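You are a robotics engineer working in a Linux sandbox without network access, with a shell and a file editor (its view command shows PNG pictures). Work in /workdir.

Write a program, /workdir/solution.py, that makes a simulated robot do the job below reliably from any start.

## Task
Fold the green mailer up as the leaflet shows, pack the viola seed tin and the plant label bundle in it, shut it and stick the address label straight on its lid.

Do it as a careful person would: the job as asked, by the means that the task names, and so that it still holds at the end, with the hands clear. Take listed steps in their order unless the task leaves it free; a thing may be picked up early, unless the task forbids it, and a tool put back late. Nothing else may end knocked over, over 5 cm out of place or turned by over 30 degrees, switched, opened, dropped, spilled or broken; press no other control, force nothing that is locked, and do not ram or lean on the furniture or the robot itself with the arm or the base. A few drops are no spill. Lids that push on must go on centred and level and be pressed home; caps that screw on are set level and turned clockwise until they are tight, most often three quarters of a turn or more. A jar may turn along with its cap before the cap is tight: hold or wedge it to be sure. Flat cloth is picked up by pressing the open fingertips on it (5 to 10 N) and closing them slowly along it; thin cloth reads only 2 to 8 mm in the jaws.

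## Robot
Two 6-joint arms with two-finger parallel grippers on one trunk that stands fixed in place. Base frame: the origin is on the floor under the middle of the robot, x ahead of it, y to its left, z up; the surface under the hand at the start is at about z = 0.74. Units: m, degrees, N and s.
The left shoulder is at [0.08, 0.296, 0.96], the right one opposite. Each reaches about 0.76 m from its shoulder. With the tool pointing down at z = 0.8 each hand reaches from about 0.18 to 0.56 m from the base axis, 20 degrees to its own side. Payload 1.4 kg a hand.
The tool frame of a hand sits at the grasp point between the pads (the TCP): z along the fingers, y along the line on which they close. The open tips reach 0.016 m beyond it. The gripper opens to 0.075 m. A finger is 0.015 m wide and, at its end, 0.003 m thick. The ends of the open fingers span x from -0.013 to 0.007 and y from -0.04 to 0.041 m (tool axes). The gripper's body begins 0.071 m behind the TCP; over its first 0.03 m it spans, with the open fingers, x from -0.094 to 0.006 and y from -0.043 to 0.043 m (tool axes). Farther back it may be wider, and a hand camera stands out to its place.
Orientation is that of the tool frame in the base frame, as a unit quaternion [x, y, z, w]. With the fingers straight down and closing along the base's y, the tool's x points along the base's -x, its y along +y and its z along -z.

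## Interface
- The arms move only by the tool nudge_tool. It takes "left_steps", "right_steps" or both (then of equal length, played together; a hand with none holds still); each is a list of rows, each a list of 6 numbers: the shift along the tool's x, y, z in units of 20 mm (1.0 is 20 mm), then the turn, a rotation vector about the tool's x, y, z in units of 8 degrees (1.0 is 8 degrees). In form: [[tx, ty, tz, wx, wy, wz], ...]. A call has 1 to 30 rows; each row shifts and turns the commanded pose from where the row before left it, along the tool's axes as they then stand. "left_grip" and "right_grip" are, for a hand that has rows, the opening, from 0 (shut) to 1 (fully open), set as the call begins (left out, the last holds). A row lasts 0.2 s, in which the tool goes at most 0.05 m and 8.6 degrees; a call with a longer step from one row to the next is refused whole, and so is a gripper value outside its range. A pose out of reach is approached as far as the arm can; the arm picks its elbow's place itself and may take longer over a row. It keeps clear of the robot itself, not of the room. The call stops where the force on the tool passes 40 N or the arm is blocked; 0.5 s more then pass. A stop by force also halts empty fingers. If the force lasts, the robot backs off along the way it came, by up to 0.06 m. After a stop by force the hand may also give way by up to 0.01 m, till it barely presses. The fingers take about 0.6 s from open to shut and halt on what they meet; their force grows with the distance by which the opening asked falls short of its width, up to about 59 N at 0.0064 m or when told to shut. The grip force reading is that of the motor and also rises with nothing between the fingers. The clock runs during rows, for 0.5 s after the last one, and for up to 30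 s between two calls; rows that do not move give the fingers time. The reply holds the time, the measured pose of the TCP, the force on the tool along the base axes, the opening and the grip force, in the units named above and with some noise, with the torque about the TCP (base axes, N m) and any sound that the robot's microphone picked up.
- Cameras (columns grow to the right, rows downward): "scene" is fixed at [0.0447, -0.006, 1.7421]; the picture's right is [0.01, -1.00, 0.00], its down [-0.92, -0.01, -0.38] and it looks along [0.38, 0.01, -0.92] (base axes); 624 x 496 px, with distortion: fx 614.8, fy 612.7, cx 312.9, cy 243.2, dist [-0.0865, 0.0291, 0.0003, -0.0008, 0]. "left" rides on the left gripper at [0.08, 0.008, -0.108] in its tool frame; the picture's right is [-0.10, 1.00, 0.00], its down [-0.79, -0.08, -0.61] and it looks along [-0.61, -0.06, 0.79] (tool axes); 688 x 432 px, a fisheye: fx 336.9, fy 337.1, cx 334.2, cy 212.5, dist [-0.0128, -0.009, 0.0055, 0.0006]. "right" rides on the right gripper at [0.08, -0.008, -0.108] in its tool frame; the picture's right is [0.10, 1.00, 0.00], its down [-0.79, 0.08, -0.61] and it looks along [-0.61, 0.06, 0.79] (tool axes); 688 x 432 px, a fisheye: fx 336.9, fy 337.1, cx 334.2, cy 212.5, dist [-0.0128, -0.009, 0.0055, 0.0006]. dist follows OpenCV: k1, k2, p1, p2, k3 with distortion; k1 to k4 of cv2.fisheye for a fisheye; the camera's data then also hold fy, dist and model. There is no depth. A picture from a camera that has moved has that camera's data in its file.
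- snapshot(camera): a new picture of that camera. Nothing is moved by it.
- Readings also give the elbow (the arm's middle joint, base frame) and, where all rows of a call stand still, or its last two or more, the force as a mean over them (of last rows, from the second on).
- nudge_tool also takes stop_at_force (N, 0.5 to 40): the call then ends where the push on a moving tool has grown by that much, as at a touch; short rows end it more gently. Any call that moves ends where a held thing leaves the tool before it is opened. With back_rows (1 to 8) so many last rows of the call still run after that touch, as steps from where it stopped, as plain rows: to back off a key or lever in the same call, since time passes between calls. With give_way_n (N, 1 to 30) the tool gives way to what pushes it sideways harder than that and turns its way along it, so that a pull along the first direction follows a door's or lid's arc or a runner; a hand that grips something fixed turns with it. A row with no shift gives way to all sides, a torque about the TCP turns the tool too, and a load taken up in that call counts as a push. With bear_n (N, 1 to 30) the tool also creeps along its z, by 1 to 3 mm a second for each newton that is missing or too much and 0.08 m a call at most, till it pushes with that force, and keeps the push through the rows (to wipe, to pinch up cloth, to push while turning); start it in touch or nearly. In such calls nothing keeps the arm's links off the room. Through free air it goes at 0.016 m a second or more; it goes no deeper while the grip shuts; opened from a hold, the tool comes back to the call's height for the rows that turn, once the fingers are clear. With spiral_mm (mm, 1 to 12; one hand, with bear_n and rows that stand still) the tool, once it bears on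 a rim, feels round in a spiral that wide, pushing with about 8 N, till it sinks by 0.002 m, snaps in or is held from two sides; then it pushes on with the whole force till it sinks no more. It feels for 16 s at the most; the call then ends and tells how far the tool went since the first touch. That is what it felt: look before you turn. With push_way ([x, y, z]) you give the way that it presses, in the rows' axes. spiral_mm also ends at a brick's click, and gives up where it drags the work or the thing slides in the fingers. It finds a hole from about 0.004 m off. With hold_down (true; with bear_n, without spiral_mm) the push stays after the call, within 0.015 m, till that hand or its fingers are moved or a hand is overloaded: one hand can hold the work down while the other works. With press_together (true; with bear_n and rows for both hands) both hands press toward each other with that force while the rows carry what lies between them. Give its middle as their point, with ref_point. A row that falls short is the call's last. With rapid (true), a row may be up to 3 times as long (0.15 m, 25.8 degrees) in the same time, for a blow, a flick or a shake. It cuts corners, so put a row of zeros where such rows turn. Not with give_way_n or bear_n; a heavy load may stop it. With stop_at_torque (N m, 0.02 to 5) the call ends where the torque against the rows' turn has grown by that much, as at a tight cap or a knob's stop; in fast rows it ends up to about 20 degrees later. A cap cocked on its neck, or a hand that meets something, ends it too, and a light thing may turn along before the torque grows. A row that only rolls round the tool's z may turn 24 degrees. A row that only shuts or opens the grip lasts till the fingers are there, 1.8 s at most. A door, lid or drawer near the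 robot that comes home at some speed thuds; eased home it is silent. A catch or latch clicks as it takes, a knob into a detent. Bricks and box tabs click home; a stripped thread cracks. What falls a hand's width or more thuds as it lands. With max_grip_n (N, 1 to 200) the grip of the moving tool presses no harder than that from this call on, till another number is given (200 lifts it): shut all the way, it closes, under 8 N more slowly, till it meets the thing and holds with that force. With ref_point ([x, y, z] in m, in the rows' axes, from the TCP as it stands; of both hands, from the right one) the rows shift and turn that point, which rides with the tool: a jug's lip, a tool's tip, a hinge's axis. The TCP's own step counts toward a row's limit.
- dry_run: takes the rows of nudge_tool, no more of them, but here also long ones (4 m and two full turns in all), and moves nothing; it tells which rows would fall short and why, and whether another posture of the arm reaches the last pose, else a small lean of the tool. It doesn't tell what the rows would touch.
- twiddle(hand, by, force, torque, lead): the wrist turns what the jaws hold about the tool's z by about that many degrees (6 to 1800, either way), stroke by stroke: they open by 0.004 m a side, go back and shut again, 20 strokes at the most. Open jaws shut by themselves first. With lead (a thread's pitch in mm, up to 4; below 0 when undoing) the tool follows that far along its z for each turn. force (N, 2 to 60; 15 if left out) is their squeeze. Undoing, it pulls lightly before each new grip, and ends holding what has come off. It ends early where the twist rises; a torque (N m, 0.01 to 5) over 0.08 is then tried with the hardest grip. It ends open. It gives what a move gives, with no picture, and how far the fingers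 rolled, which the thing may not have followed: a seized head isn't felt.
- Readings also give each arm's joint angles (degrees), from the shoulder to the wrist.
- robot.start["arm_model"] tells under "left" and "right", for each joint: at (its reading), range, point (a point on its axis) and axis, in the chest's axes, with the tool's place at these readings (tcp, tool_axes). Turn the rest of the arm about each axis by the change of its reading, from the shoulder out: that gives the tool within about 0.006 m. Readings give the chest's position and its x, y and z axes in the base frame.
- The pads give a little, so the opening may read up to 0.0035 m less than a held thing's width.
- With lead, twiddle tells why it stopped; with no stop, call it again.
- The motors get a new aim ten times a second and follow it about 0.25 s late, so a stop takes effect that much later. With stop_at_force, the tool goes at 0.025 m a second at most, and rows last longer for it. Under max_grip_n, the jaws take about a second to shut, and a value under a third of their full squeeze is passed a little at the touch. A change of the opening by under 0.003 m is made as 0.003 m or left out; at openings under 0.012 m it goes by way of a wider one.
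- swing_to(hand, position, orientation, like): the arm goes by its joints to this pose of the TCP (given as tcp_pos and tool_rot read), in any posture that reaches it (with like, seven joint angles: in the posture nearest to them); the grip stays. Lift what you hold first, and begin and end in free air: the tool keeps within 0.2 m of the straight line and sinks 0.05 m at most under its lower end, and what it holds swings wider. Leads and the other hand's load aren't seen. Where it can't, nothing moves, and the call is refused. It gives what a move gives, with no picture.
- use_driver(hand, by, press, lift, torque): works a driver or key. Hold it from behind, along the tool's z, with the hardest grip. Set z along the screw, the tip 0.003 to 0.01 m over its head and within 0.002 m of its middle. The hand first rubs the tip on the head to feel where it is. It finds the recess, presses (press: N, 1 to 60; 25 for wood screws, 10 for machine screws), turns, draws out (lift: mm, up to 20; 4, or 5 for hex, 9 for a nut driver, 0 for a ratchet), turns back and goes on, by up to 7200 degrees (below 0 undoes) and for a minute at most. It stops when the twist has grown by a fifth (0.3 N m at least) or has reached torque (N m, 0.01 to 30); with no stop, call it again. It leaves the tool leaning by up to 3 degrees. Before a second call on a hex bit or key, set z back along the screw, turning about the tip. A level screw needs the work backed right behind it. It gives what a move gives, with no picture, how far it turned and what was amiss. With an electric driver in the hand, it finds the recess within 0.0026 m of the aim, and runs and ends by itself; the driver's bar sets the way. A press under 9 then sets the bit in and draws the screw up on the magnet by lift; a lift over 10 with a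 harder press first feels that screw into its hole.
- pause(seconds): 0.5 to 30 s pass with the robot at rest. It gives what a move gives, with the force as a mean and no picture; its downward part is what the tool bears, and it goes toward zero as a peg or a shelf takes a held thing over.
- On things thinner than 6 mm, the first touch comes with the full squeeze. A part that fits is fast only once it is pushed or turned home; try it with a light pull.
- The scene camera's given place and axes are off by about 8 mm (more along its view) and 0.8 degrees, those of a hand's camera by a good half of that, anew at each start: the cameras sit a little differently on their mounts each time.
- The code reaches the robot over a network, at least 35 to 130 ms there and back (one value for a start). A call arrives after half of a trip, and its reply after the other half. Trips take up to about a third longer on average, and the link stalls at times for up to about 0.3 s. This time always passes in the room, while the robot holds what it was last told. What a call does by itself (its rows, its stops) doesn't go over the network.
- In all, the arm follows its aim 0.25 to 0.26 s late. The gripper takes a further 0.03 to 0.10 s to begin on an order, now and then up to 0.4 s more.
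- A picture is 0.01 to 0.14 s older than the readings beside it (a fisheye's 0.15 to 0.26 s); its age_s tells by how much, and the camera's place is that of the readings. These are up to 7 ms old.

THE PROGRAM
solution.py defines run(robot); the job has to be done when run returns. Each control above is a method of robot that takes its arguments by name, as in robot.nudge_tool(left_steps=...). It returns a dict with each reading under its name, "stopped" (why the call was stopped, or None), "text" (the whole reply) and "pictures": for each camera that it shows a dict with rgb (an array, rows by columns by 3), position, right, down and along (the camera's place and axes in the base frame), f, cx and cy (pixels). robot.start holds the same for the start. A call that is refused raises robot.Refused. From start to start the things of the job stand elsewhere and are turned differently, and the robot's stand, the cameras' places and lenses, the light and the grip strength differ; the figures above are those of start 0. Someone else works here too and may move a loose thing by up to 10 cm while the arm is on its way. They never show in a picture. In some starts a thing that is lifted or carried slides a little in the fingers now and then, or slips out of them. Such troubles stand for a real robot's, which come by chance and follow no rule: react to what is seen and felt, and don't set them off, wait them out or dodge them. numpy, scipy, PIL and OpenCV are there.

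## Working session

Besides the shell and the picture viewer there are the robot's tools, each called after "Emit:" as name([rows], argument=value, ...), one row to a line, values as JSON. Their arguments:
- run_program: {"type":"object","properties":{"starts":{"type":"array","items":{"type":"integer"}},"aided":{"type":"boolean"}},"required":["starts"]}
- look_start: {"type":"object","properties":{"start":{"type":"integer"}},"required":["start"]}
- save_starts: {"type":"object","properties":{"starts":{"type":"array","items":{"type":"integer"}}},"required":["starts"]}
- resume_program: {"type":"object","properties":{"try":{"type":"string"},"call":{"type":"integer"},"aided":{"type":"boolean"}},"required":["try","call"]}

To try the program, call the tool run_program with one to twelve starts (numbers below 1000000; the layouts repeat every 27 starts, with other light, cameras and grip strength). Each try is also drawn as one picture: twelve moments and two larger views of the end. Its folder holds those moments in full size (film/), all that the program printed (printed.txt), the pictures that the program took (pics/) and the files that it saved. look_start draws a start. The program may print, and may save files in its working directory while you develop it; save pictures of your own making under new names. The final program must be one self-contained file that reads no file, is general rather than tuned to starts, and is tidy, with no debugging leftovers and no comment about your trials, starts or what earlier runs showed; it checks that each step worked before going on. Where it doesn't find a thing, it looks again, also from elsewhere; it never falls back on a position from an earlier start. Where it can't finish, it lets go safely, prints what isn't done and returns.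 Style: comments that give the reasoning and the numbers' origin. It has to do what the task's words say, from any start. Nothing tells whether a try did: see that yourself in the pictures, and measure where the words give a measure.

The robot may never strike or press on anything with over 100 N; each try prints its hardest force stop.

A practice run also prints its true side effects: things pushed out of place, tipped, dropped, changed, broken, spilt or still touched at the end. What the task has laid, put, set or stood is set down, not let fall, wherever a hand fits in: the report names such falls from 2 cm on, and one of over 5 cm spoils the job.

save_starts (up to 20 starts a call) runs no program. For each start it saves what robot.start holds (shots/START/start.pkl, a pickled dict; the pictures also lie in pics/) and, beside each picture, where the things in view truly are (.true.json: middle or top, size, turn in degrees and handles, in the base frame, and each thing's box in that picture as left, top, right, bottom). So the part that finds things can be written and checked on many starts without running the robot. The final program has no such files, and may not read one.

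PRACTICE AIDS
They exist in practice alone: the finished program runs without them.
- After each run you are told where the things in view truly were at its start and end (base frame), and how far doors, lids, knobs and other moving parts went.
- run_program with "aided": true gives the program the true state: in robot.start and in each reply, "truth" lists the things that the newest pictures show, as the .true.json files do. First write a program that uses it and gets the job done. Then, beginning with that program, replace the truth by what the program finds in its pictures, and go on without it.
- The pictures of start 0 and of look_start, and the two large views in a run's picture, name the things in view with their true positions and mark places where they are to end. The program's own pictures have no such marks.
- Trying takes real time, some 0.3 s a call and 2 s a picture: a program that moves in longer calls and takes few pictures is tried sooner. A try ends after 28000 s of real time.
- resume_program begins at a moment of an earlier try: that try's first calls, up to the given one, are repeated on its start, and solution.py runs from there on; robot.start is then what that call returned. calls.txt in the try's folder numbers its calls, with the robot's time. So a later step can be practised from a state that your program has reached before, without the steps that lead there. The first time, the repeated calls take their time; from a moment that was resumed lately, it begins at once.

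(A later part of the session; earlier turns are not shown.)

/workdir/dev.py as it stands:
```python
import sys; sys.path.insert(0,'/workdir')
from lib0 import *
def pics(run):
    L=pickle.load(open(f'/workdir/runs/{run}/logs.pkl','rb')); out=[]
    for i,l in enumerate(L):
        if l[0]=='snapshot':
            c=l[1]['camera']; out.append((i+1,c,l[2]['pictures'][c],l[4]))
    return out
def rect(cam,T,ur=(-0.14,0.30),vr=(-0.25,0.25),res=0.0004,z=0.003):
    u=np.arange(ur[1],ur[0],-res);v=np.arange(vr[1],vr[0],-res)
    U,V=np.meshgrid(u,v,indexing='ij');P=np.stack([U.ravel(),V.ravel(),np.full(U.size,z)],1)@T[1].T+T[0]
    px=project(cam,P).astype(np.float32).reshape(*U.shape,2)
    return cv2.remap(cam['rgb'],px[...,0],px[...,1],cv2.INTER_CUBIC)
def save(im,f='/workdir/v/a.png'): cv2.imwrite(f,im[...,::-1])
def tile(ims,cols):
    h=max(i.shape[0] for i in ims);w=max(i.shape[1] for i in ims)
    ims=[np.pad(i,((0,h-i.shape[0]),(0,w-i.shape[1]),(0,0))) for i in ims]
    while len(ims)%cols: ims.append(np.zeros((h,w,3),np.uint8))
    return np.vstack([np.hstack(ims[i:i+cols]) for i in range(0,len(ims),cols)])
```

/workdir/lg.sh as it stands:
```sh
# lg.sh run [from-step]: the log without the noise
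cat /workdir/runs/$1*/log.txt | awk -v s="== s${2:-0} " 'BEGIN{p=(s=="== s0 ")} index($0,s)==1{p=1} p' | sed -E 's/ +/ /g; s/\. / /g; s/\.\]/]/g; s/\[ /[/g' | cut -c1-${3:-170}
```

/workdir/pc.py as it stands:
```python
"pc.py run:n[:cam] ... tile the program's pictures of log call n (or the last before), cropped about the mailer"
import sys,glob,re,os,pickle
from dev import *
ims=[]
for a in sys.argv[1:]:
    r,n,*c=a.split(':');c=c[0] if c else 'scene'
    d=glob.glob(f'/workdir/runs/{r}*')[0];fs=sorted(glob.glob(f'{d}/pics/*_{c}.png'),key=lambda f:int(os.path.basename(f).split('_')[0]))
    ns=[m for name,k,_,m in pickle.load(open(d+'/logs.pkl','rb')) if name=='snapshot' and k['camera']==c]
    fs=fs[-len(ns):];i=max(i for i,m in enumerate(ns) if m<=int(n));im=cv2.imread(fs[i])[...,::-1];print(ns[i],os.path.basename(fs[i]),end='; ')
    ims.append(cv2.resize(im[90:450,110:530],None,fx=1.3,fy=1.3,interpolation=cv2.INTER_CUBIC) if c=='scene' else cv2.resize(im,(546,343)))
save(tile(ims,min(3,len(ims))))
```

Emit:
run_program(starts=[433,434,435,436,437,438,439,440], aided=true)

```text
start 433: the program ran to its end; ended at 1249 s after 653 calls; force stops 0; side effects: none; picture: runs/146_start433/film.png
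truly, at the start (base frame, m): green mailer middle [0.343, -0.104, 0.741], turned -105.0 degrees; viola seed tin middle [0.35, 0.261, 0.748], turned -95.0 degrees; green mailer inside top [0.347, -0.105, 0.743], turned -105.0 degrees; plant label bundle middle [0.423, 0.219, 0.748], turned -75.0 degrees; address label middle [0.309, -0.447, 0.815], turned -121.0 degrees; green mailer left front ear middle [0.293, 0.027, 0.741], turned to -0.0 degrees (shut 90.0, open 0.0); green mailer left outer wall middle [0.375, 0.016, 0.741], turned to -0.0 degrees (shut 90.0, open 0.0); green mailer left wall top middle [0.384, 0.049, 0.741], turned to 0.0 degrees (shut 90.0, open 0.0); green mailer left inner wall middle [0.393, 0.081, 0.741], turned to 0.0 degrees (shut 90.0, open 0.0); green mailer front wall middle [0.263, -0.083, 0.741], turned to 0.0 degrees (shut 90.0, open 0.0); green mailer right outer wall middle [0.312, -0.224, 0.741], turned to -0.0 degrees (shut 90.0, open 0.0); green mailer right front ear middle [0.234, -0.192, 0.741], turned to -0.0 degrees (shut 90.0, open 0.0); green mailer right wall top middle [0.303, -0.257, 0.741], turned to 0.0 degrees (shut 90.0, open 0.0); green mailer right back ear middle [0.394, -0.235, 0.741], turned to 0.0 degrees (shut 90.0, open 0.0); green mailer back wall middle [0.425, -0.126, 0.741], turned to -0.0 degrees (shut 90.0, open 0.0); green mailer left back ear middle [0.452, -0.016, 0.741], turned to 0.0 degrees (shut 90.0, open 0.0)
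truly, at the end (base frame, m): address label middle [0.364, -0.052, 0.802], turned -93.0 degrees; green mailer right wall top middle [0.356, -0.123, 0.802], turned to 92.5 degrees (shut 90.0, open 0.0); green mailer left wall top middle [0.375, 0.056, 0.803], turned to 83.0 degrees (shut 90.0, open 0.0); green mailer right outer wall middle [0.355, -0.127, 0.772], turned to 89.6 degrees (shut 90.0, open 0.0); green mailer left outer wall middle [0.375, 0.06, 0.772], turned to 89.6 degrees (shut 90.0, open 0.0); green mailer right inner wall middle [0.356, -0.119, 0.772], turned to 86.8 degrees (shut 90.0, open 0.0); green mailer right lid wing middle [0.358, -0.115, 0.778], turned to 91.6 degrees (shut 90.0, open 0.0); green mailer left inner wall middle [0.374, 0.052, 0.773], turned to 96.3 degrees (shut 90.0, open 0.0); green mailer left lid wing middle [0.375, 0.048, 0.778], turned to 89.6 degrees (shut 90.0, open 0.0); green mailer lid middle [0.366, -0.034, 0.8], turned to 91.5 degrees (shut 90.0, open 0.0); green mailer front wall middle [0.312, -0.028, 0.772], turned to 89.3 degrees (shut 90.0, open 0.0); green mailer back wall middle [0.418, -0.039, 0.772], turned to 91.1 degrees (shut 90.0, open 0.0); label feeder middle [0.344, -0.467, 0.777], turned -121.0 degrees; cover card middle [0.358, 0.435, 0.751], turned -89.0 degrees; batten rest middle [0.406, 0.435, 0.744], turned -90.0 degrees; pink blotter middle [0.273, 0.435, 0.751], turned -91.0 degrees
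truly, parts that move: green mailer left front ear turns from 90 (shut) to 0 (open) degrees: -0 at the start, -32.9 to 165.2 on the way, 89.5 at the end; green mailer left outer wall turns from 90 (shut) to 0 (open) degrees: -0 at the start, -4.8 to 90.4 on the way, 89.6 at the end; green mailer left wall top turns from 90 (shut) to 0 (open) degrees: 0 at the start, -0.1 to 98.9 on the way, 83 at the end; green mailer left inner wall turns from 90 (shut) to 0 (open) degrees: 0 at the start, -0.1 to 110.6 on the way, 96.3 at the end; green mailer front wall turns from 90 (shut) to 0 (open) degrees: 0 at the start, -0.1 to 148.6 on the way, 89.3 at the end; green mailer right outer wall turns from 90 (shut) to 0 (open) degrees: -0 at the start, -0.5 to 90.6 on the way, 89.6 at the end; green mailer right front ear turns from 90 (shut) to 0 (open) degrees: -0 at the start, -35.2 to 158.7 on the way, 89.5 at the end; green mailer right wall top turns from 90 (shut) to 0 (open) degrees: 0 at the start, 0 to 99 on the way, 92.5 at the end
604 While trying to stick on the label: a move stopped in row 8 (right hand): the held thing left the tool.
The mailer is folded, packed, shut and labelled.

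start 434: the program ran to its end; ended at 1569 s after 767 calls; force stops 0; side effects: none; picture: runs/146_start434/film.png
truly, at the start (base frame, m): green mailer middle [0.365, -0.032, 0.741], turned -77.0 degrees; viola seed tin middle [0.429, 0.368, 0.748], turned -160.0 degrees; green mailer inside top [0.369, -0.031, 0.743], turned -77.0 degrees; plant label bundle middle [0.458, 0.235, 0.748], turned 170.0 degrees; address label middle [0.461, -0.363, 0.815], turned -71.0 degrees; green mailer left inner wall middle [0.321, 0.154, 0.741], turned to 0.0 degrees (shut 90.0, open 0.0); green mailer left wall top middle [0.329, 0.122, 0.741], turned to 0.0 degrees (shut 90.0, open 0.0); green mailer left outer wall middle [0.337, 0.089, 0.741], turned to -0.0 degrees (shut 90.0, open 0.0); green mailer left back ear middle [0.42, 0.097, 0.741], turned to 0.0 degrees (shut 90.0, open 0.0); green mailer left front ear middle [0.259, 0.059, 0.741], turned to -0.0 degrees (shut 90.0, open 0.0); green mailer left lid wing middle [0.503, 0.108, 0.741], turned to 0.0 degrees (shut 90.0, open 0.0); green mailer front wall middle [0.284, -0.051, 0.741], turned to 0.0 degrees (shut 90.0, open 0.0); green mailer right front ear middle [0.311, -0.161, 0.741], turned to -0.0 degrees (shut 90.0, open 0.0); green mailer back wall middle [0.447, -0.013, 0.741], turned to -0.0 degrees (shut 90.0, open 0.0); green mailer right outer wall middle [0.394, -0.153, 0.741], turned to -0.0 degrees (shut 90.0, open 0.0); green mailer right wall top middle [0.401, -0.186, 0.741], turned to 0.0 degrees (shut 90.0, open 0.0)
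truly, at the end (base frame, m): address label middle [0.461, -0.363, 0.815], turned -71.0 degrees; green mailer left wall top middle [0.385, 0.095, 0.803], turned to 81.6 degrees (shut 90.0, open 0.0); green mailer left outer wall middle [0.385, 0.099, 0.772], turned to 89.6 degrees (shut 90.0, open 0.0); green mailer left inner wall middle [0.384, 0.092, 0.774], turned to 97.6 degrees (shut 90.0, open 0.0); green mailer left lid wing middle [0.385, 0.088, 0.778], turned to 89.0 degrees (shut 90.0, open 0.0); green mailer lid middle [0.382, 0.005, 0.8], turned to 91.3 degrees (shut 90.0, open 0.0); green mailer front wall middle [0.328, 0.007, 0.772], turned to 89.2 degrees (shut 90.0, open 0.0); green mailer tuck flap middle [0.331, 0.007, 0.771], turned to 88.3 degrees (shut 90.0, open 0.0); green mailer back wall middle [0.434, 0.004, 0.772], turned to 91.2 degrees (shut 90.0, open 0.0); label feeder middle [0.499, -0.349, 0.777], turned -71.0 degrees; green mailer right lid wing middle [0.38, -0.077, 0.778], turned to 89.0 degrees (shut 90.0, open 0.0); green mailer right wall top middle [0.379, -0.085, 0.802], turned to 92.6 degrees (shut 90.0, open 0.0); green mailer right inner wall middle [0.379, -0.081, 0.772], turned to 86.8 degrees (shut 90.0, open 0.0); green mailer right outer wall middle [0.378, -0.088, 0.772], turned to 89.6 degrees (shut 90.0, open 0.0); pink blotter middle [0.323, 0.535, 0.751], turned -91.0 degrees; cover card middle [0.408, 0.535, 0.751], turned -89.0 degrees
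truly, parts that move: green mailer left inner wall turns from 90 (shut) to 0 (open) degrees: 0 at the start, -0.1 to 111.6 on the way, 97.6 at the end; green mailer left wall top turns from 90 (shut) to 0 (open) degrees: 0 at the start, -0.2 to 93.7 on the way, 81.6 at the end; green mailer left outer wall turns from 90 (shut) to 0 (open) degrees: -0 at the start, -6.4 to 90.5 on the way, 89.6 at the end; green mailer left back ear turns from 90 (shut) to 0 (open) degrees: 0 at the start, -27.8 to 162.3 on the way, 89.5 at the end; green mailer left front ear turns from 90 (shut) to 0 (open) degrees: -0 at the start, -32.7 to 162.1 on the way, 89.5 at the end; green mailer left lid wing turns from 90 (shut) to 0 (open) degrees: 0 at the start, -32.3 to 155.9 on the way, 89 at the end; green mailer front wall turns from 90 (shut) to 0 (open) degrees: 0 at the start, 0 to 144.4 on the way, 89.2 at the end; green mailer right front ear turns from 90 (shut) to 0 (open) degrees: -0 at the start, -22.2 to 157.7 on the way, 89.5 at the end
611 While trying to stick on the label: the address label could not be made out from close by.
650 While trying to stick on the label: the address label could not be made out from close by.
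689 While trying to stick on the label: the address label could not be made out from close by.
728 While trying to stick on the label: the address label could not be made out from close by.
767 While trying to stick on the label: the address label could not be made out from close by.

start 435: the program ran to its end; ended at 1312 s after 649 calls; force stops 0; side effects: none; picture: runs/146_start435/film.png
truly, at the start (base frame, m): green mailer middle [0.267, 0.081, 0.741], turned -82.0 degrees; viola seed tin middle [0.291, 0.385, 0.748], turned -10.0 degrees; green mailer inside top [0.271, 0.081, 0.743], turned -82.0 degrees; plant label bundle middle [0.489, 0.293, 0.748], turned 153.0 degrees; address label middle [0.411, -0.241, 0.815], turned -102.0 degrees; green mailer right outer wall middle [0.285, -0.042, 0.741], turned to -0.0 degrees (shut 90.0, open 0.0); green mailer right wall top middle [0.29, -0.075, 0.741], turned to 0.0 degrees (shut 90.0, open 0.0); green mailer right front ear middle [0.201, -0.043, 0.741], turned to -0.0 degrees (shut 90.0, open 0.0); green mailer right back ear middle [0.365, -0.02, 0.741], turned to 0.0 degrees (shut 90.0, open 0.0); green mailer right inner wall middle [0.294, -0.108, 0.741], turned to 0.0 degrees (shut 90.0, open 0.0); green mailer left inner wall middle [0.24, 0.27, 0.741], turned to 0.0 degrees (shut 90.0, open 0.0); green mailer front wall middle [0.184, 0.069, 0.741], turned to 0.0 degrees (shut 90.0, open 0.0); green mailer left wall top middle [0.245, 0.237, 0.741], turned to 0.0 degrees (shut 90.0, open 0.0); green mailer back wall middle [0.351, 0.093, 0.741], turned to -0.0 degrees (shut 90.0, open 0.0); green mailer left outer wall middle [0.25, 0.204, 0.741], turned to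 -0.0 degrees (shut 90.0, open 0.0); green mailer left back ear middle [0.333, 0.205, 0.741], turned to 0.0 degrees (shut 90.0, open 0.0)
truly, at the end (base frame, m): green mailer middle [0.411, 0.004, 0.741], turned -89.0 degrees; address label middle [0.412, -0.016, 0.802], turned -89.0 degrees; label feeder middle [0.451, -0.25, 0.777], turned -102.0 degrees; green mailer left wall top middle [0.41, 0.095, 0.803], turned to 86.2 degrees (shut 90.0, open 0.0); green mailer right wall top middle [0.412, -0.086, 0.802], turned to 91.8 degrees (shut 90.0, open 0.0); green mailer left outer wall middle [0.409, 0.098, 0.772], turned to 89.6 degrees (shut 90.0, open 0.0); green mailer right outer wall middle [0.412, -0.089, 0.772], turned to 89.6 degrees (shut 90.0, open 0.0); green mailer left inner wall middle [0.41, 0.091, 0.773], turned to 93.1 degrees (shut 90.0, open 0.0); green mailer right inner wall middle [0.412, -0.082, 0.772], turned to 87.6 degrees (shut 90.0, open 0.0); green mailer right lid wing middle [0.413, -0.077, 0.778], turned to 91.5 degrees (shut 90.0, open 0.0); green mailer left lid wing middle [0.411, 0.085, 0.778], turned to 94.0 degrees (shut 90.0, open 0.0); green mailer lid middle [0.411, 0.004, 0.8], turned to 91.5 degrees (shut 90.0, open 0.0); green mailer front wall middle [0.357, 0.004, 0.772], turned to 89.3 degrees (shut 90.0, open 0.0); green mailer back wall middle [0.463, 0.005, 0.772], turned to 91.1 degrees (shut 90.0, open 0.0); leaflet middle [0.702, 0.04, 0.873], turned -95.0 degrees; blue blotter middle [0.393, 0.635, 0.751], turned -89.0 degrees
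truly, parts that move: green mailer right outer wall turns from 90 (shut) to 0 (open) degrees: -0 at the start, -12.8 to 90.5 on the way, 89.6 at the end; green mailer right wall top turns from 90 (shut) to 0 (open) degrees: 0 at the start, -0.1 to 99.4 on the way, 91.8 at the end; green mailer right front ear turns from 90 (shut) to 0 (open) degrees: -0 at the start, -30.1 to 164.2 on the way, 89.5 at the end; green mailer right back ear turns from 90 (shut) to 0 (open) degrees: 0 at the start, -31 to 167.7 on the way, 89.5 at the end; green mailer right inner wall turns from 90 (shut) to 0 (open) degrees: 0 at the start, 0 to 109.5 on the way, 87.6 at the end; green mailer left inner wall turns from 90 (shut) to 0 (open) degrees: 0 at the start, -0.1 to 108.8 on the way, 93.1 at the end; green mailer front wall turns from 90 (shut) to 0 (open) degrees: 0 at the start, -0.1 to 147.8 on the way, 89.3 at the end; green mailer left wall top turns from 90 (shut) to 0 (open) degrees: 0 at the start, 0 to 99.2 on the way, 86.2 at the end
The mailer is folded, packed, shut and labelled.

start 436: the program ran to its end; ended at 1424 s after 716 calls; force stops 0; side effects: none; picture: runs/146_start436/film.png
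truly, at the start (base frame, m): green mailer middle [0.444, -0.137, 0.741], turned -96.0 degrees; viola seed tin middle [0.356, 0.216, 0.748], turned -117.0 degrees; green mailer inside top [0.448, -0.138, 0.743], turned -96.0 degrees; plant label bundle middle [0.564, 0.184, 0.748], turned 107.0 degrees; address label middle [0.381, -0.437, 0.815], turned -118.0 degrees; green mailer left front ear middle [0.375, -0.016, 0.741], turned to -0.0 degrees (shut 90.0, open 0.0); green mailer left inner wall middle [0.465, 0.053, 0.741], turned to 0.0 degrees (shut 90.0, open 0.0); green mailer left wall top middle [0.462, 0.02, 0.741], turned to 0.0 degrees (shut 90.0, open 0.0); green mailer left outer wall middle [0.458, -0.014, 0.741], turned to -0.0 degrees (shut 90.0, open 0.0); green mailer right front ear middle [0.35, -0.241, 0.741], turned to -0.0 degrees (shut 90.0, open 0.0); green mailer right outer wall middle [0.431, -0.261, 0.741], turned to -0.0 degrees (shut 90.0, open 0.0); green mailer front wall middle [0.361, -0.128, 0.741], turned to 0.0 degrees (shut 90.0, open 0.0); green mailer right wall top middle [0.427, -0.294, 0.741], turned to 0.0 degrees (shut 90.0, open 0.0); green mailer right inner wall middle [0.424, -0.327, 0.741], turned to 0.0 degrees (shut 90.0, open 0.0); green mailer left back ear middle [0.539, -0.034, 0.741], turned to 0.0 degrees (shut 90.0, open 0.0); label feeder middle [0.417, -0.456, 0.777], turned -118.0 degrees
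truly, at the end (base frame, m): address label middle [0.429, -0.034, 0.802], turned -94.0 degrees; green mailer left wall top middle [0.438, 0.075, 0.803], turned to 82.1 degrees (shut 90.0, open 0.0); green mailer right wall top middle [0.424, -0.105, 0.802], turned to 92.8 degrees (shut 90.0, open 0.0); green mailer left outer wall middle [0.438, 0.078, 0.772], turned to 89.6 degrees (shut 90.0, open 0.0); green mailer right outer wall middle [0.424, -0.108, 0.772], turned to 89.6 degrees (shut 90.0, open 0.0); green mailer left inner wall middle [0.437, 0.071, 0.773], turned to 97.2 degrees (shut 90.0, open 0.0); green mailer left lid wing middle [0.438, 0.067, 0.778], turned to 89.3 degrees (shut 90.0, open 0.0); green mailer right lid wing middle [0.426, -0.097, 0.778], turned to 89.0 degrees (shut 90.0, open 0.0); green mailer right inner wall middle [0.424, -0.101, 0.772], turned to 86.6 degrees (shut 90.0, open 0.0); green mailer lid middle [0.431, -0.015, 0.8], turned to 91.4 degrees (shut 90.0, open 0.0); green mailer front wall middle [0.377, -0.011, 0.772], turned to 89.3 degrees (shut 90.0, open 0.0); green mailer back wall middle [0.484, -0.019, 0.772], turned to 91.1 degrees (shut 90.0, open 0.0); label feeder middle [0.417, -0.456, 0.777], turned -118.0 degrees; cover card middle [0.408, 0.435, 0.751], turned -89.0 degrees; batten rest middle [0.456, 0.435, 0.744], turned -90.0 degrees; blue blotter middle [0.493, 0.435, 0.751], turned -89.0 degrees
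truly, parts that move: green mailer left front ear turns from 90 (shut) to 0 (open) degrees: -0 at the start, -27.9 to 162.7 on the way, 89.5 at the end; green mailer left inner wall turns from 90 (shut) to 0 (open) degrees: 0 at the start, -0.1 to 111 on the way, 97.2 at the end; green mailer left wall top turns from 90 (shut) to 0 (open) degrees: 0 at the start, 0 to 91.1 on the way, 82.1 at the end; green mailer left outer wall turns from 90 (shut) to 0 (open) degrees: -0 at the start, -0.1 to 90.6 on the way, 89.6 at the end; green mailer right front ear turns from 90 (shut) to 0 (open) degrees: -0 at the start, -33.6 to 155.2 on the way, 89.5 at the end; green mailer right outer wall turns from 90 (shut) to 0 (open) degrees: -0 at the start, -7.5 to 90.5 on the way, 89.6 at the end; green mailer front wall turns from 90 (shut) to 0 (open) degrees: 0 at the start, 0 to 146.7 on the way, 89.3 at the end; green mailer right wall top turns from 90 (shut) to 0 (open) degrees: 0 at the start, -0.7 to 99.2 on the way, 92.8 at the end
459 While trying to pack the label bundle: the plant label bundle could not be made out from close by.
464 While backing off: a move stopped in row 1 (left hand): the arm was blocked.
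487 While trying to pack the label bundle: the plant label bundle could not be made out from close by.
The mailer is folded, packed, shut and labelled.

start 437: the program ran to its end; ended at 1296 s after 659 calls; force stops 1, the hardest at 40 N; side effects: none; picture: runs/146_start437/film.png
truly, at the start (base frame, m): green mailer middle [0.411, 0.044, 0.741], turned -111.0 degrees; viola seed tin middle [0.37, 0.423, 0.748], turned -71.0 degrees; green mailer inside top [0.415, 0.043, 0.743], turned -111.0 degrees; plant label bundle middle [0.398, 0.319, 0.748], turned -26.0 degrees; address label middle [0.598, -0.278, 0.815], turned -110.0 degrees; green mailer left front ear middle [0.376, 0.18, 0.741], turned to -0.0 degrees (shut 90.0, open 0.0); green mailer left wall top middle [0.469, 0.191, 0.741], turned to 0.0 degrees (shut 90.0, open 0.0); green mailer front wall middle [0.333, 0.075, 0.741], turned to 0.0 degrees (shut 90.0, open 0.0); green mailer left outer wall middle [0.456, 0.16, 0.741], turned to -0.0 degrees (shut 90.0, open 0.0); green mailer left inner wall middle [0.481, 0.222, 0.741], turned to 0.0 degrees (shut 90.0, open 0.0); green mailer right inner wall middle [0.341, -0.134, 0.741], turned to 0.0 degrees (shut 90.0, open 0.0); green mailer left back ear middle [0.529, 0.119, 0.741], turned to 0.0 degrees (shut 90.0, open 0.0); green mailer right wall top middle [0.353, -0.103, 0.741], turned to 0.0 degrees (shut 90.0, open 0.0); green mailer right front ear middle [0.293, -0.031, 0.741], turned to -0.0 degrees (shut 90.0, open 0.0); green mailer back wall middle [0.489, 0.013, 0.741], turned to -0.0 degrees (shut 90.0, open 0.0); label feeder middle [0.636, -0.292, 0.777], turned -110.0 degrees
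truly, at the end (base frame, m): green mailer middle [0.37, -0.033, 0.741], turned -93.0 degrees; address label middle [0.368, -0.054, 0.802], turned -92.0 degrees; green mailer right wall top middle [0.366, -0.123, 0.802], turned to 92.4 degrees (shut 90.0, open 0.0); green mailer left wall top middle [0.374, 0.057, 0.803], turned to 80.8 degrees (shut 90.0, open 0.0); green mailer right outer wall middle [0.366, -0.126, 0.772], turned to 89.6 degrees (shut 90.0, open 0.0); green mailer left outer wall middle [0.374, 0.061, 0.772], turned to 89.6 degrees (shut 90.0, open 0.0); green mailer right inner wall middle [0.366, -0.119, 0.772], turned to 86.9 degrees (shut 90.0, open 0.0); green mailer left inner wall middle [0.374, 0.054, 0.774], turned to 98.4 degrees (shut 90.0, open 0.0); green mailer right lid wing middle [0.368, -0.111, 0.778], turned to 98.5 degrees (shut 90.0, open 0.0); green mailer left lid wing middle [0.375, 0.05, 0.778], turned to 89.1 degrees (shut 90.0, open 0.0); green mailer lid middle [0.37, -0.033, 0.8], turned to 91.5 degrees (shut 90.0, open 0.0); green mailer front wall middle [0.316, -0.03, 0.772], turned to 89.3 degrees (shut 90.0, open 0.0); green mailer tuck flap middle [0.319, -0.03, 0.771], turned to 88.1 degrees (shut 90.0, open 0.0); green mailer back wall middle [0.423, -0.035, 0.772], turned to 91.1 degrees (shut 90.0, open 0.0); label feeder middle [0.636, -0.292, 0.777], turned -110.0 degrees; pink blotter middle [0.323, 0.585, 0.751], turned -91.0 degrees
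truly, parts that move: green mailer left front ear turns from 90 (shut) to 0 (open) degrees: -0 at the start, -33.5 to 156.1 on the way, 89.5 at the end; green mailer left wall top turns from 90 (shut) to 0 (open) degrees: 0 at the start, -1.2 to 88.7 on the way, 80.8 at the end; green mailer front wall turns from 90 (shut) to 0 (open) degrees: 0 at the start, 0 to 147.5 on the way, 89.3 at the end; green mailer left outer wall turns from 90 (shut) to 0 (open) degrees: -0 at the start, -4.8 to 90.4 on the way, 89.6 at the end; green mailer left inner wall turns from 90 (shut) to 0 (open) degrees: 0 at the start, -0.7 to 110.7 on the way, 98.4 at the end; green mailer right inner wall turns from 90 (shut) to 0 (open) degrees: 0 at the start, -1.5 to 108 on the way, 86.9 at the end; green mailer left back ear turns from 90 (shut) to 0 (open) degrees: 0 at the start, -22.6 to 157.3 on the way, 89.5 at the end; green mailer right wall top turns from 90 (shut) to 0 (open) degrees: 0 at the start, 0 to 99.4 on the way, 92.4 at the end
546 While trying to fold the right wing: the crease wing_r is at 66 degrees.
The mailer is folded, packed, shut and labelled.

start 438: the program ran to its end; ended at 1241 s after 615 calls; force stops 0; side effects: none; picture: runs/146_start438/film.png
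truly, at the start (base frame, m): green mailer middle [0.394, 0.012, 0.741], turned -99.0 degrees; viola seed tin middle [0.43, 0.303, 0.748], turned 36.0 degrees; green mailer inside top [0.398, 0.011, 0.743], turned -99.0 degrees; plant label bundle middle [0.597, 0.278, 0.748], turned -156.0 degrees; address label middle [0.619, -0.221, 0.815], turned -94.0 degrees; green mailer right front ear middle [0.295, -0.087, 0.741], turned to -0.0 degrees (shut 90.0, open 0.0); green mailer right outer wall middle [0.374, -0.11, 0.741], turned to -0.0 degrees (shut 90.0, open 0.0); green mailer right wall top middle [0.369, -0.144, 0.741], turned to 0.0 degrees (shut 90.0, open 0.0); green mailer left front ear middle [0.331, 0.137, 0.741], turned to -0.0 degrees (shut 90.0, open 0.0); green mailer right inner wall middle [0.364, -0.177, 0.741], turned to 0.0 degrees (shut 90.0, open 0.0); green mailer left inner wall middle [0.424, 0.201, 0.741], turned to 0.0 degrees (shut 90.0, open 0.0); green mailer front wall middle [0.311, 0.025, 0.741], turned to -0.0 degrees (shut 90.0, open 0.0); green mailer left wall top middle [0.419, 0.168, 0.741], turned to 0.0 degrees (shut 90.0, open 0.0); green mailer left outer wall middle [0.414, 0.134, 0.741], turned to -0.0 degrees (shut 90.0, open 0.0); green mailer right back ear middle [0.458, -0.113, 0.741], turned to 0.0 degrees (shut 90.0, open 0.0); green mailer back wall middle [0.477, -0.001, 0.741], turned to -0.0 degrees (shut 90.0, open 0.0)
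truly, at the end (base frame, m): green mailer middle [0.412, 0.011, 0.741], turned -90.0 degrees; address label middle [0.414, -0.009, 0.802], turned -90.0 degrees; green mailer right wall top middle [0.412, -0.08, 0.802], turned to 92.3 degrees (shut 90.0, open 0.0); green mailer left wall top middle [0.412, 0.101, 0.803], turned to 84.7 degrees (shut 90.0, open 0.0); green mailer right outer wall middle [0.412, -0.083, 0.772], turned to 89.6 degrees (shut 90.0, open 0.0); green mailer left outer wall middle [0.412, 0.104, 0.772], turned to 89.6 degrees (shut 90.0, open 0.0); green mailer right inner wall middle [0.412, -0.076, 0.772], turned to 87.0 degrees (shut 90.0, open 0.0); green mailer left inner wall middle [0.412, 0.097, 0.773], turned to 94.6 degrees (shut 90.0, open 0.0); green mailer right lid wing middle [0.413, -0.071, 0.778], turned to 91.3 degrees (shut 90.0, open 0.0); green mailer left lid wing middle [0.413, 0.093, 0.778], turned to 89.0 degrees (shut 90.0, open 0.0); green mailer lid middle [0.412, 0.011, 0.8], turned to 91.4 degrees (shut 90.0, open 0.0); green mailer front wall middle [0.358, 0.01, 0.772], turned to 89.3 degrees (shut 90.0, open 0.0); green mailer tuck flap middle [0.361, 0.01, 0.771], turned to 88.1 degrees (shut 90.0, open 0.0); green mailer back wall middle [0.465, 0.011, 0.772], turned to 91.1 degrees (shut 90.0, open 0.0); label feeder middle [0.66, -0.224, 0.777], turned -94.0 degrees; pink blotter middle [0.373, 0.535, 0.751], turned -91.0 degrees
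truly, parts that move: green mailer right front ear turns from 90 (shut) to 0 (open) degrees: -0 at the start, -34.4 to 155.9 on the way, 89.5 at the end; green mailer right outer wall turns from 90 (shut) to 0 (open) degrees: -0 at the start, -2.8 to 90.4 on the way, 89.6 at the end; green mailer right wall top turns from 90 (shut) to 0 (open) degrees: 0 at the start, -0.3 to 94.1 on the way, 92.3 at the end; green mailer left front ear turns from 90 (shut) to 0 (open) degrees: -0 at the start, -28.2 to 162.9 on the way, 89.5 at the end; green mailer right inner wall turns from 90 (shut) to 0 (open) degrees: 0 at the start, -0.1 to 111.4 on the way, 87 at the end; green mailer left inner wall turns from 90 (shut) to 0 (open) degrees: 0 at the start, -0.1 to 105 on the way, 94.6 at the end; green mailer front wall turns from 90 (shut) to 0 (open) degrees: -0 at the start, -2.9 to 147.1 on the way, 89.3 at the end; green mailer left wall top turns from 90 (shut) to 0 (open) degrees: 0 at the start, 0 to 99 on the way, 84.7 at the end
The mailer is folded, packed, shut and labelled.

start 439: the program ran to its end; ended at 1344 s after 682 calls; force stops 1, the hardest at 40 N; side effects: none; picture: runs/146_start439/film.png
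truly, at the start (base frame, m): green mailer middle [0.319, 0.038, 0.741], turned -98.0 degrees; viola seed tin middle [0.314, 0.444, 0.748], turned -5.0 degrees; green mailer inside top [0.323, 0.037, 0.743], turned -98.0 degrees; plant label bundle middle [0.495, 0.251, 0.748], turned 23.0 degrees; address label middle [0.369, -0.28, 0.815], turned -91.0 degrees; green mailer right outer wall middle [0.301, -0.085, 0.741], turned to -0.0 degrees (shut 90.0, open 0.0); green mailer right front ear middle [0.221, -0.063, 0.741], turned to -0.0 degrees (shut 90.0, open 0.0); green mailer left inner wall middle [0.347, 0.227, 0.741], turned to 0.0 degrees (shut 90.0, open 0.0); green mailer right wall top middle [0.296, -0.119, 0.741], turned to 0.0 degrees (shut 90.0, open 0.0); green mailer left wall top middle [0.342, 0.194, 0.741], turned to 0.0 degrees (shut 90.0, open 0.0); green mailer right inner wall middle [0.291, -0.151, 0.741], turned to 0.0 degrees (shut 90.0, open 0.0); green mailer right back ear middle [0.384, -0.087, 0.741], turned to 0.0 degrees (shut 90.0, open 0.0); green mailer left outer wall middle [0.337, 0.16, 0.741], turned to -0.0 degrees (shut 90.0, open 0.0); green mailer front wall middle [0.236, 0.05, 0.741], turned to 0.0 degrees (shut 90.0, open 0.0); green mailer left front ear middle [0.254, 0.162, 0.741], turned to -0.0 degrees (shut 90.0, open 0.0); green mailer back wall middle [0.402, 0.025, 0.741], turned to -0.0 degrees (shut 90.0, open 0.0)
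truly, at the end (base frame, m): address label middle [0.42, -0.01, 0.802], turned -92.0 degrees; label feeder middle [0.41, -0.28, 0.777], turned -90.0 degrees; green mailer right wall top middle [0.414, -0.08, 0.802], turned to 92.4 degrees (shut 90.0, open 0.0); green mailer left wall top middle [0.423, 0.1, 0.803], turned to 79.0 degrees (shut 90.0, open 0.0); green mailer right outer wall middle [0.414, -0.083, 0.772], turned to 89.6 degrees (shut 90.0, open 0.0); green mailer left outer wall middle [0.423, 0.104, 0.772], turned to 89.6 degrees (shut 90.0, open 0.0); green mailer right lid wing middle [0.415, -0.072, 0.778], turned to 89.0 degrees (shut 90.0, open 0.0); green mailer left inner wall middle [0.422, 0.097, 0.774], turned to 100.2 degrees (shut 90.0, open 0.0); green mailer right inner wall middle [0.414, -0.076, 0.772], turned to 86.9 degrees (shut 90.0, open 0.0); green mailer lid middle [0.419, 0.01, 0.8], turned to 91.4 degrees (shut 90.0, open 0.0); green mailer front wall middle [0.364, 0.013, 0.772], turned to 89.3 degrees (shut 90.0, open 0.0); green mailer tuck flap middle [0.367, 0.013, 0.771], turned to 88.2 degrees (shut 90.0, open 0.0); green mailer back wall middle [0.471, 0.008, 0.772], turned to 91.1 degrees (shut 90.0, open 0.0); leaflet middle [0.723, 0.018, 0.873], turned -88.0 degrees; blue blotter middle [0.393, 0.635, 0.751], turned -89.0 degrees; batten rest middle [0.355, 0.635, 0.744], turned -90.0 degrees
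truly, parts that move: green mailer right outer wall turns from 90 (shut) to 0 (open) degrees: -0 at the start, -6.2 to 90.5 on the way, 89.6 at the end; green mailer right front ear turns from 90 (shut) to 0 (open) degrees: -0 at the start, -33.4 to 154.7 on the way, 89.5 at the end; green mailer left inner wall turns from 90 (shut) to 0 (open) degrees: 0 at the start, -0.1 to 111.1 on the way, 100.2 at the end; green mailer right wall top turns from 90 (shut) to 0 (open) degrees: 0 at the start, -1 to 99.3 on the way, 92.4 at the end; green mailer left wall top turns from 90 (shut) to 0 (open) degrees: 0 at the start, -0.2 to 92.4 on the way, 79 at the end; green mailer right inner wall turns from 90 (shut) to 0 (open) degrees: 0 at the start, -0.5 to 110.2 on the way, 86.9 at the end; green mailer right back ear turns from 90 (shut) to 0 (open) degrees: 0 at the start, -32.7 to 167.9 on the way, 89.5 at the end; green mailer left outer wall turns from 90 (shut) to 0 (open) degrees: -0 at the start, -0.1 to 90.4 on the way, 89.6 at the end
The mailer is folded, packed, shut and labelled.

start 440: the program ran to its end; ended at 1450 s after 757 calls; force stops 0; side effects: none; picture: runs/146_start440/film.png
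truly, at the start (base frame, m): green mailer middle [0.291, 0.1, 0.741], turned -114.0 degrees; viola seed tin middle [0.523, 0.278, 0.748], turned 9.0 degrees; green mailer inside top [0.294, 0.099, 0.743], turned -114.0 degrees; plant label bundle middle [0.279, 0.403, 0.748], turned 143.0 degrees; address label middle [0.393, -0.292, 0.815], turned -100.0 degrees; green mailer right outer wall middle [0.24, -0.013, 0.741], turned to -0.0 degrees (shut 90.0, open 0.0); green mailer right wall top middle [0.227, -0.044, 0.741], turned to 0.0 degrees (shut 90.0, open 0.0); green mailer left outer wall middle [0.341, 0.214, 0.741], turned to -0.0 degrees (shut 90.0, open 0.0); green mailer left wall top middle [0.354, 0.245, 0.741], turned to 0.0 degrees (shut 90.0, open 0.0); green mailer right back ear middle [0.32, -0.037, 0.741], turned to 0.0 degrees (shut 90.0, open 0.0); green mailer left front ear middle [0.261, 0.237, 0.741], turned to -0.0 degrees (shut 90.0, open 0.0); green mailer left inner wall middle [0.368, 0.275, 0.741], turned to 0.0 degrees (shut 90.0, open 0.0); green mailer right inner wall middle [0.213, -0.075, 0.741], turned to 0.0 degrees (shut 90.0, open 0.0); green mailer right front ear middle [0.169, 0.03, 0.741], turned to -0.0 degrees (shut 90.0, open 0.0); green mailer left back ear middle [0.412, 0.171, 0.741], turned to 0.0 degrees (shut 90.0, open 0.0); green mailer right lid wing middle [0.401, -0.063, 0.741], turned to 0.0 degrees (shut 90.0, open 0.0)
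truly, at the end (base frame, m): address label middle [0.371, 0.019, 0.802], turned -81.0 degrees; green mailer right wall top middle [0.38, -0.051, 0.802], turned to 91.1 degrees (shut 90.0, open 0.0); green mailer left wall top middle [0.351, 0.127, 0.803], turned to 81.0 degrees (shut 90.0, open 0.0); green mailer right outer wall middle [0.38, -0.054, 0.772], turned to 89.5 degrees (shut 90.0, open 0.0); green mailer left outer wall middle [0.35, 0.131, 0.772], turned to 89.6 degrees (shut 90.0, open 0.0); green mailer left inner wall middle [0.352, 0.124, 0.774], turned to 98.3 degrees (shut 90.0, open 0.0); green mailer right lid wing middle [0.379, -0.043, 0.778], turned to 89.0 degrees (shut 90.0, open 0.0); green mailer right inner wall middle [0.379, -0.047, 0.772], turned to 88.2 degrees (shut 90.0, open 0.0); green mailer left lid wing middle [0.353, 0.12, 0.778], turned to 89.6 degrees (shut 90.0, open 0.0); label feeder middle [0.433, -0.3, 0.777], turned -100.0 degrees; green mailer lid middle [0.366, 0.038, 0.8], turned to 91.4 degrees (shut 90.0, open 0.0); green mailer front wall middle [0.312, 0.03, 0.772], turned to 89.3 degrees (shut 90.0, open 0.0); green mailer back wall middle [0.418, 0.047, 0.772], turned to 91.1 degrees (shut 90.0, open 0.0); cover card middle [0.308, 0.585, 0.751], turned -89.0 degrees; batten rest middle [0.356, 0.585, 0.744], turned -90.0 degrees; blue blotter middle [0.393, 0.585, 0.751], turned -89.0 degrees
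truly, parts that move: green mailer right outer wall turns from 90 (shut) to 0 (open) degrees: -0 at the start, -0.1 to 90.4 on the way, 89.5 at the end; green mailer right wall top turns from 90 (shut) to 0 (open) degrees: 0 at the start, 0 to 99.2 on the way, 91.1 at the end; green mailer left outer wall turns from 90 (shut) to 0 (open) degrees: -0 at the start, -3.2 to 90.6 on the way, 89.6 at the end; green mailer left wall top turns from 90 (shut) to 0 (open) degrees: 0 at the start, -0.2 to 90.1 on the way, 81 at the end; green mailer right back ear turns from 90 (shut) to 0 (open) degrees: 0 at the start, -26.4 to 163.7 on the way, 89.5 at the end; green mailer left front ear turns from 90 (shut) to 0 (open) degrees: -0 at the start, -34.2 to 161.8 on the way, 89.5 at the end; green mailer left inner wall turns from 90 (shut) to 0 (open) degrees: 0 at the start, -0.1 to 105.2 on the way, 98.3 at the end; green mailer right inner wall turns from 90 (shut) to 0 (open) degrees: 0 at the start, -0.1 to 107 on the way, 88.2 at the end
469 While trying to pack the label bundle: the plant label bundle slipped from the jaws.
500 While trying to pack the label bundle: the plant label bundle is not in the middle of the jaws.
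The mailer is folded, packed, shut and labelled.
```

```bash
cd /workdir && sh lg.sh 146_start434 14 | head -12; python pc.py 146_start434:580:right 146_start434:590:right 146_start434:600:right 146_start434:610:right 146_start434:610 146_start436:459:left; grep -n "snapshot" runs/146_start434/calls.txt | awk '$1+0>0' | sed -n '/^57[0-9]/,/^61[2]/p' | cut -c1-60 | tr '\n' ';'; sh lg.sh 146_start436 9 | head -24
```

```text
== s14 stick on the label call 590 clock 1214.7 MB 473
591 hold 3 tf=88 fw=89 rwt=93 riw=87 | d [-2 1] 0 R[-4 175 131][0 0 -2]g52.1
611 TROUBLE While trying to stick on the label: the address label could not be made out from close by.
629 LOOK [384 0 -3] fw=92 llw=74 rwt=82 riw=98 ERR llw=74(89)
630 hold 3 llw=89 fw=89 rwt=93 riw=87 | d [-1 1] 0 
650 TROUBLE While trying to stick on the label: the address label could not be made out from close by.
668 LOOK [384 0 -3] fw=92 llw=74 rwt=82 riw=98 ERR llw=74(89)
669 hold 3 llw=89 fw=89 rwt=93 riw=87 | d [-1 1] 0 
689 TROUBLE While trying to stick on the label: the address label could not be made out from close by.
707 LOOK [384 0 -3] fw=92 llw=74 rwt=82 riw=98 ERR llw=74(89)
708 hold 3 llw=89 fw=89 rwt=93 riw=87 | d [-1 1] 0 
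728 TROUBLE While trying to stick on the label: the address label could not be made out from close by.
568 596_right.png; 590 618_right.png; 600 628_right.png; 610 638_right.png; 606 634_scene.png; 459 484_left.png; 571:571 1180.6 s snapshot;573:573 1182.8 s snapshot;575:575 1184.7 s snapshot;577:577 1186.3 s snapshot;579:579 1188.0 s snapshot;581:581 1190.1 s snapshot;583:583 1191.9 s snapshot;585:585 1194.5 s snapshot;588:588 1214.8 s snapshot;589:589 1215.0 s snapshot;590:590 1215.2 s snapshot;591:591 1216.9 s snapshot;593:593 1223.2 s snapshot;595:595 1228.9 s snapshot;596:596 1229.1 s snapshot;598:598 1235.0 s snapshot;600:600 1240.7 s snapshot;601:601 1240.9 s snapshot;603:603 1246.8 s snapshot;605:605 1252.5 s snapshot;606:606 1252.7 s snapshot;608:608 1258.6 s snapshot;610:610 1264.3 s snapshot;611:611 1264.5 s snapshot;624:624 1282.8 s snapshot;625:625 1283.0 s snapshot;627:627 1287.2 s snapshot;628:628 1287.5 s snapshot;629:629 1287.6 s snapshot;630:630 1292.5 s snapshot;632:632 1299.4 s snapshot;634:634 1305.1 s snapshot;635:635 1305.3 s snapshot;637:637 1311.2 s snapshot;639:639 1316.9 s snapshot;640:640 1317.1 s snapshot;642:642 1323.1 s snapshot;644:644 1328.8 s snapshot;645:645 1329.0 s snapshot;647:647 1334.9 s snapshot;649:649 1340.6 s snapshot;650:650 1340.8 s snapshot;663:663 1359.0 s snapshot;664:664 1359.2 s snapshot;666:666 1363.5 s snapshot;667:667 1363.7 s snapshot;668:668 1363.8 s snapshot;669:669 1368.7 s snapshot;671:671 1375.5 s snapshot;673:673 1381.2 s snapshot;674:674 1381.4 s snapshot;676:676 1387.3 s snapshot;678:678 1393.0 s snapshot;679:679 1393.2 s snapshot;681:681 1399.1 s snapshot;683:683 1404.9 s snapshot;684:684 1405.1 s snapshot;686:686 1411.0 s snapshot;688:688 1416.7 s snapshot;689:689 1416.9 s snapshot;702:702 1435.3 s snapshot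;703:703 1435.5 s snapshot;705:705 1439.9 s snapshot;706:706 1440.1 s snapshot;707:707 1440.3 s snapshot;708:708 1445.2 s snapshot;710:710 1452.0 s snapshot;712:712 1457.7 s snapshot;713:713 1458.0 s snapshot;715:715 1463.8 s snapshot;717:717 1469.5 s snapshot;718:718 1469.7 s snapshot;720:720 1475.6 s snapshot;722:722 1481.3 s snapshot;723:723 1481.5 s snapshot;725:725 1487.4 s snapshot;727:727 1493.1 s snapshot;728:728 1493.3 s snapshot;741:741 1511.6 s snapshot;742:742 1511.8 s snapshot;744:744 1516.1 s snapshot;745:745 1516.3 s snapshot;746:746 1516.5 s snapshot;747:747 1521.4 s snapshot;749:749 1528.1 s snapshot;751:751 1533.8 s snapshot;752:752 1534.0 s snapshot;754:754 1539.9 s snapshot;756:756 1545.5 s snapshot;757:757 1545.7 s snapshot;759:759 1551.6 s snapshot;761:761 1557.3 s snapshot;762:762 1557.5 s snapshot;764:764 1563.5 s snapshot;766:766 1569.2 s snapshot;767:767 1569.4 s snapshot;== s9 pack the label bundle call 434 clock 860.9 MB 467
435 score 0.20 [36.1 -30.2 0 ] | d [-2 -0] 0 
 plan [405 -26 11] Llid=13
 plan -> [420 -45 24]
440 pinched | d [-2 -0] 0 L[-14 90 29][1 1 -1]g8.8
448 LOOK [418 -45 24] 
 plan [418 -45 24] Llid=6
459 TROUBLE While trying to pack the label bundle: the plant label bundle could not be made out from close by.
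 ! 464 stopped in row 1 (left hand): the arm was blocked; the commanded pose is now the measured one
464 TROUBLE While backing off: a move stopped in row 1 (left hand): the arm was blocked.
478 LOOK [418 -46 24] 
479 score 0.21 [37.1 -31.7 0 ] | d [-0 1] 0 
 plan [418 -46 24] Lchest=2 Llid=6
487 TROUBLE While trying to pack the label bundle: the plant label bundle could not be made out from close by.
506 LOOK [418 -46 24] 
507 score 0.21 [36.6 -31.7 0 ] | d [-0 1] 0 
 plan [418 -46 24] Lchest=2 Llid=6
513 gripped score 0.67 [-5 1 0] 0 | d [-0 1] 0 L[243 153 3][1 1 -4]g21.4
518 LOOK [417 -45 24] 
521 above score 0.65 [-0.6 1.5 0 ] -90 | d [-0 -0] 0 L[-21 -3 93][0 2 -3]g21.4
523 seated | d [0 0] 0 L[-26 -6 9][-1 1 0]g21.4
531 LOOK [418 -45 24] 
532 score 0.77 [-24.1 -2.2 0 ] | d [-2 1] 0 
== s10 fold the tuck flap call 532 clock 1036.8 MB 467
```

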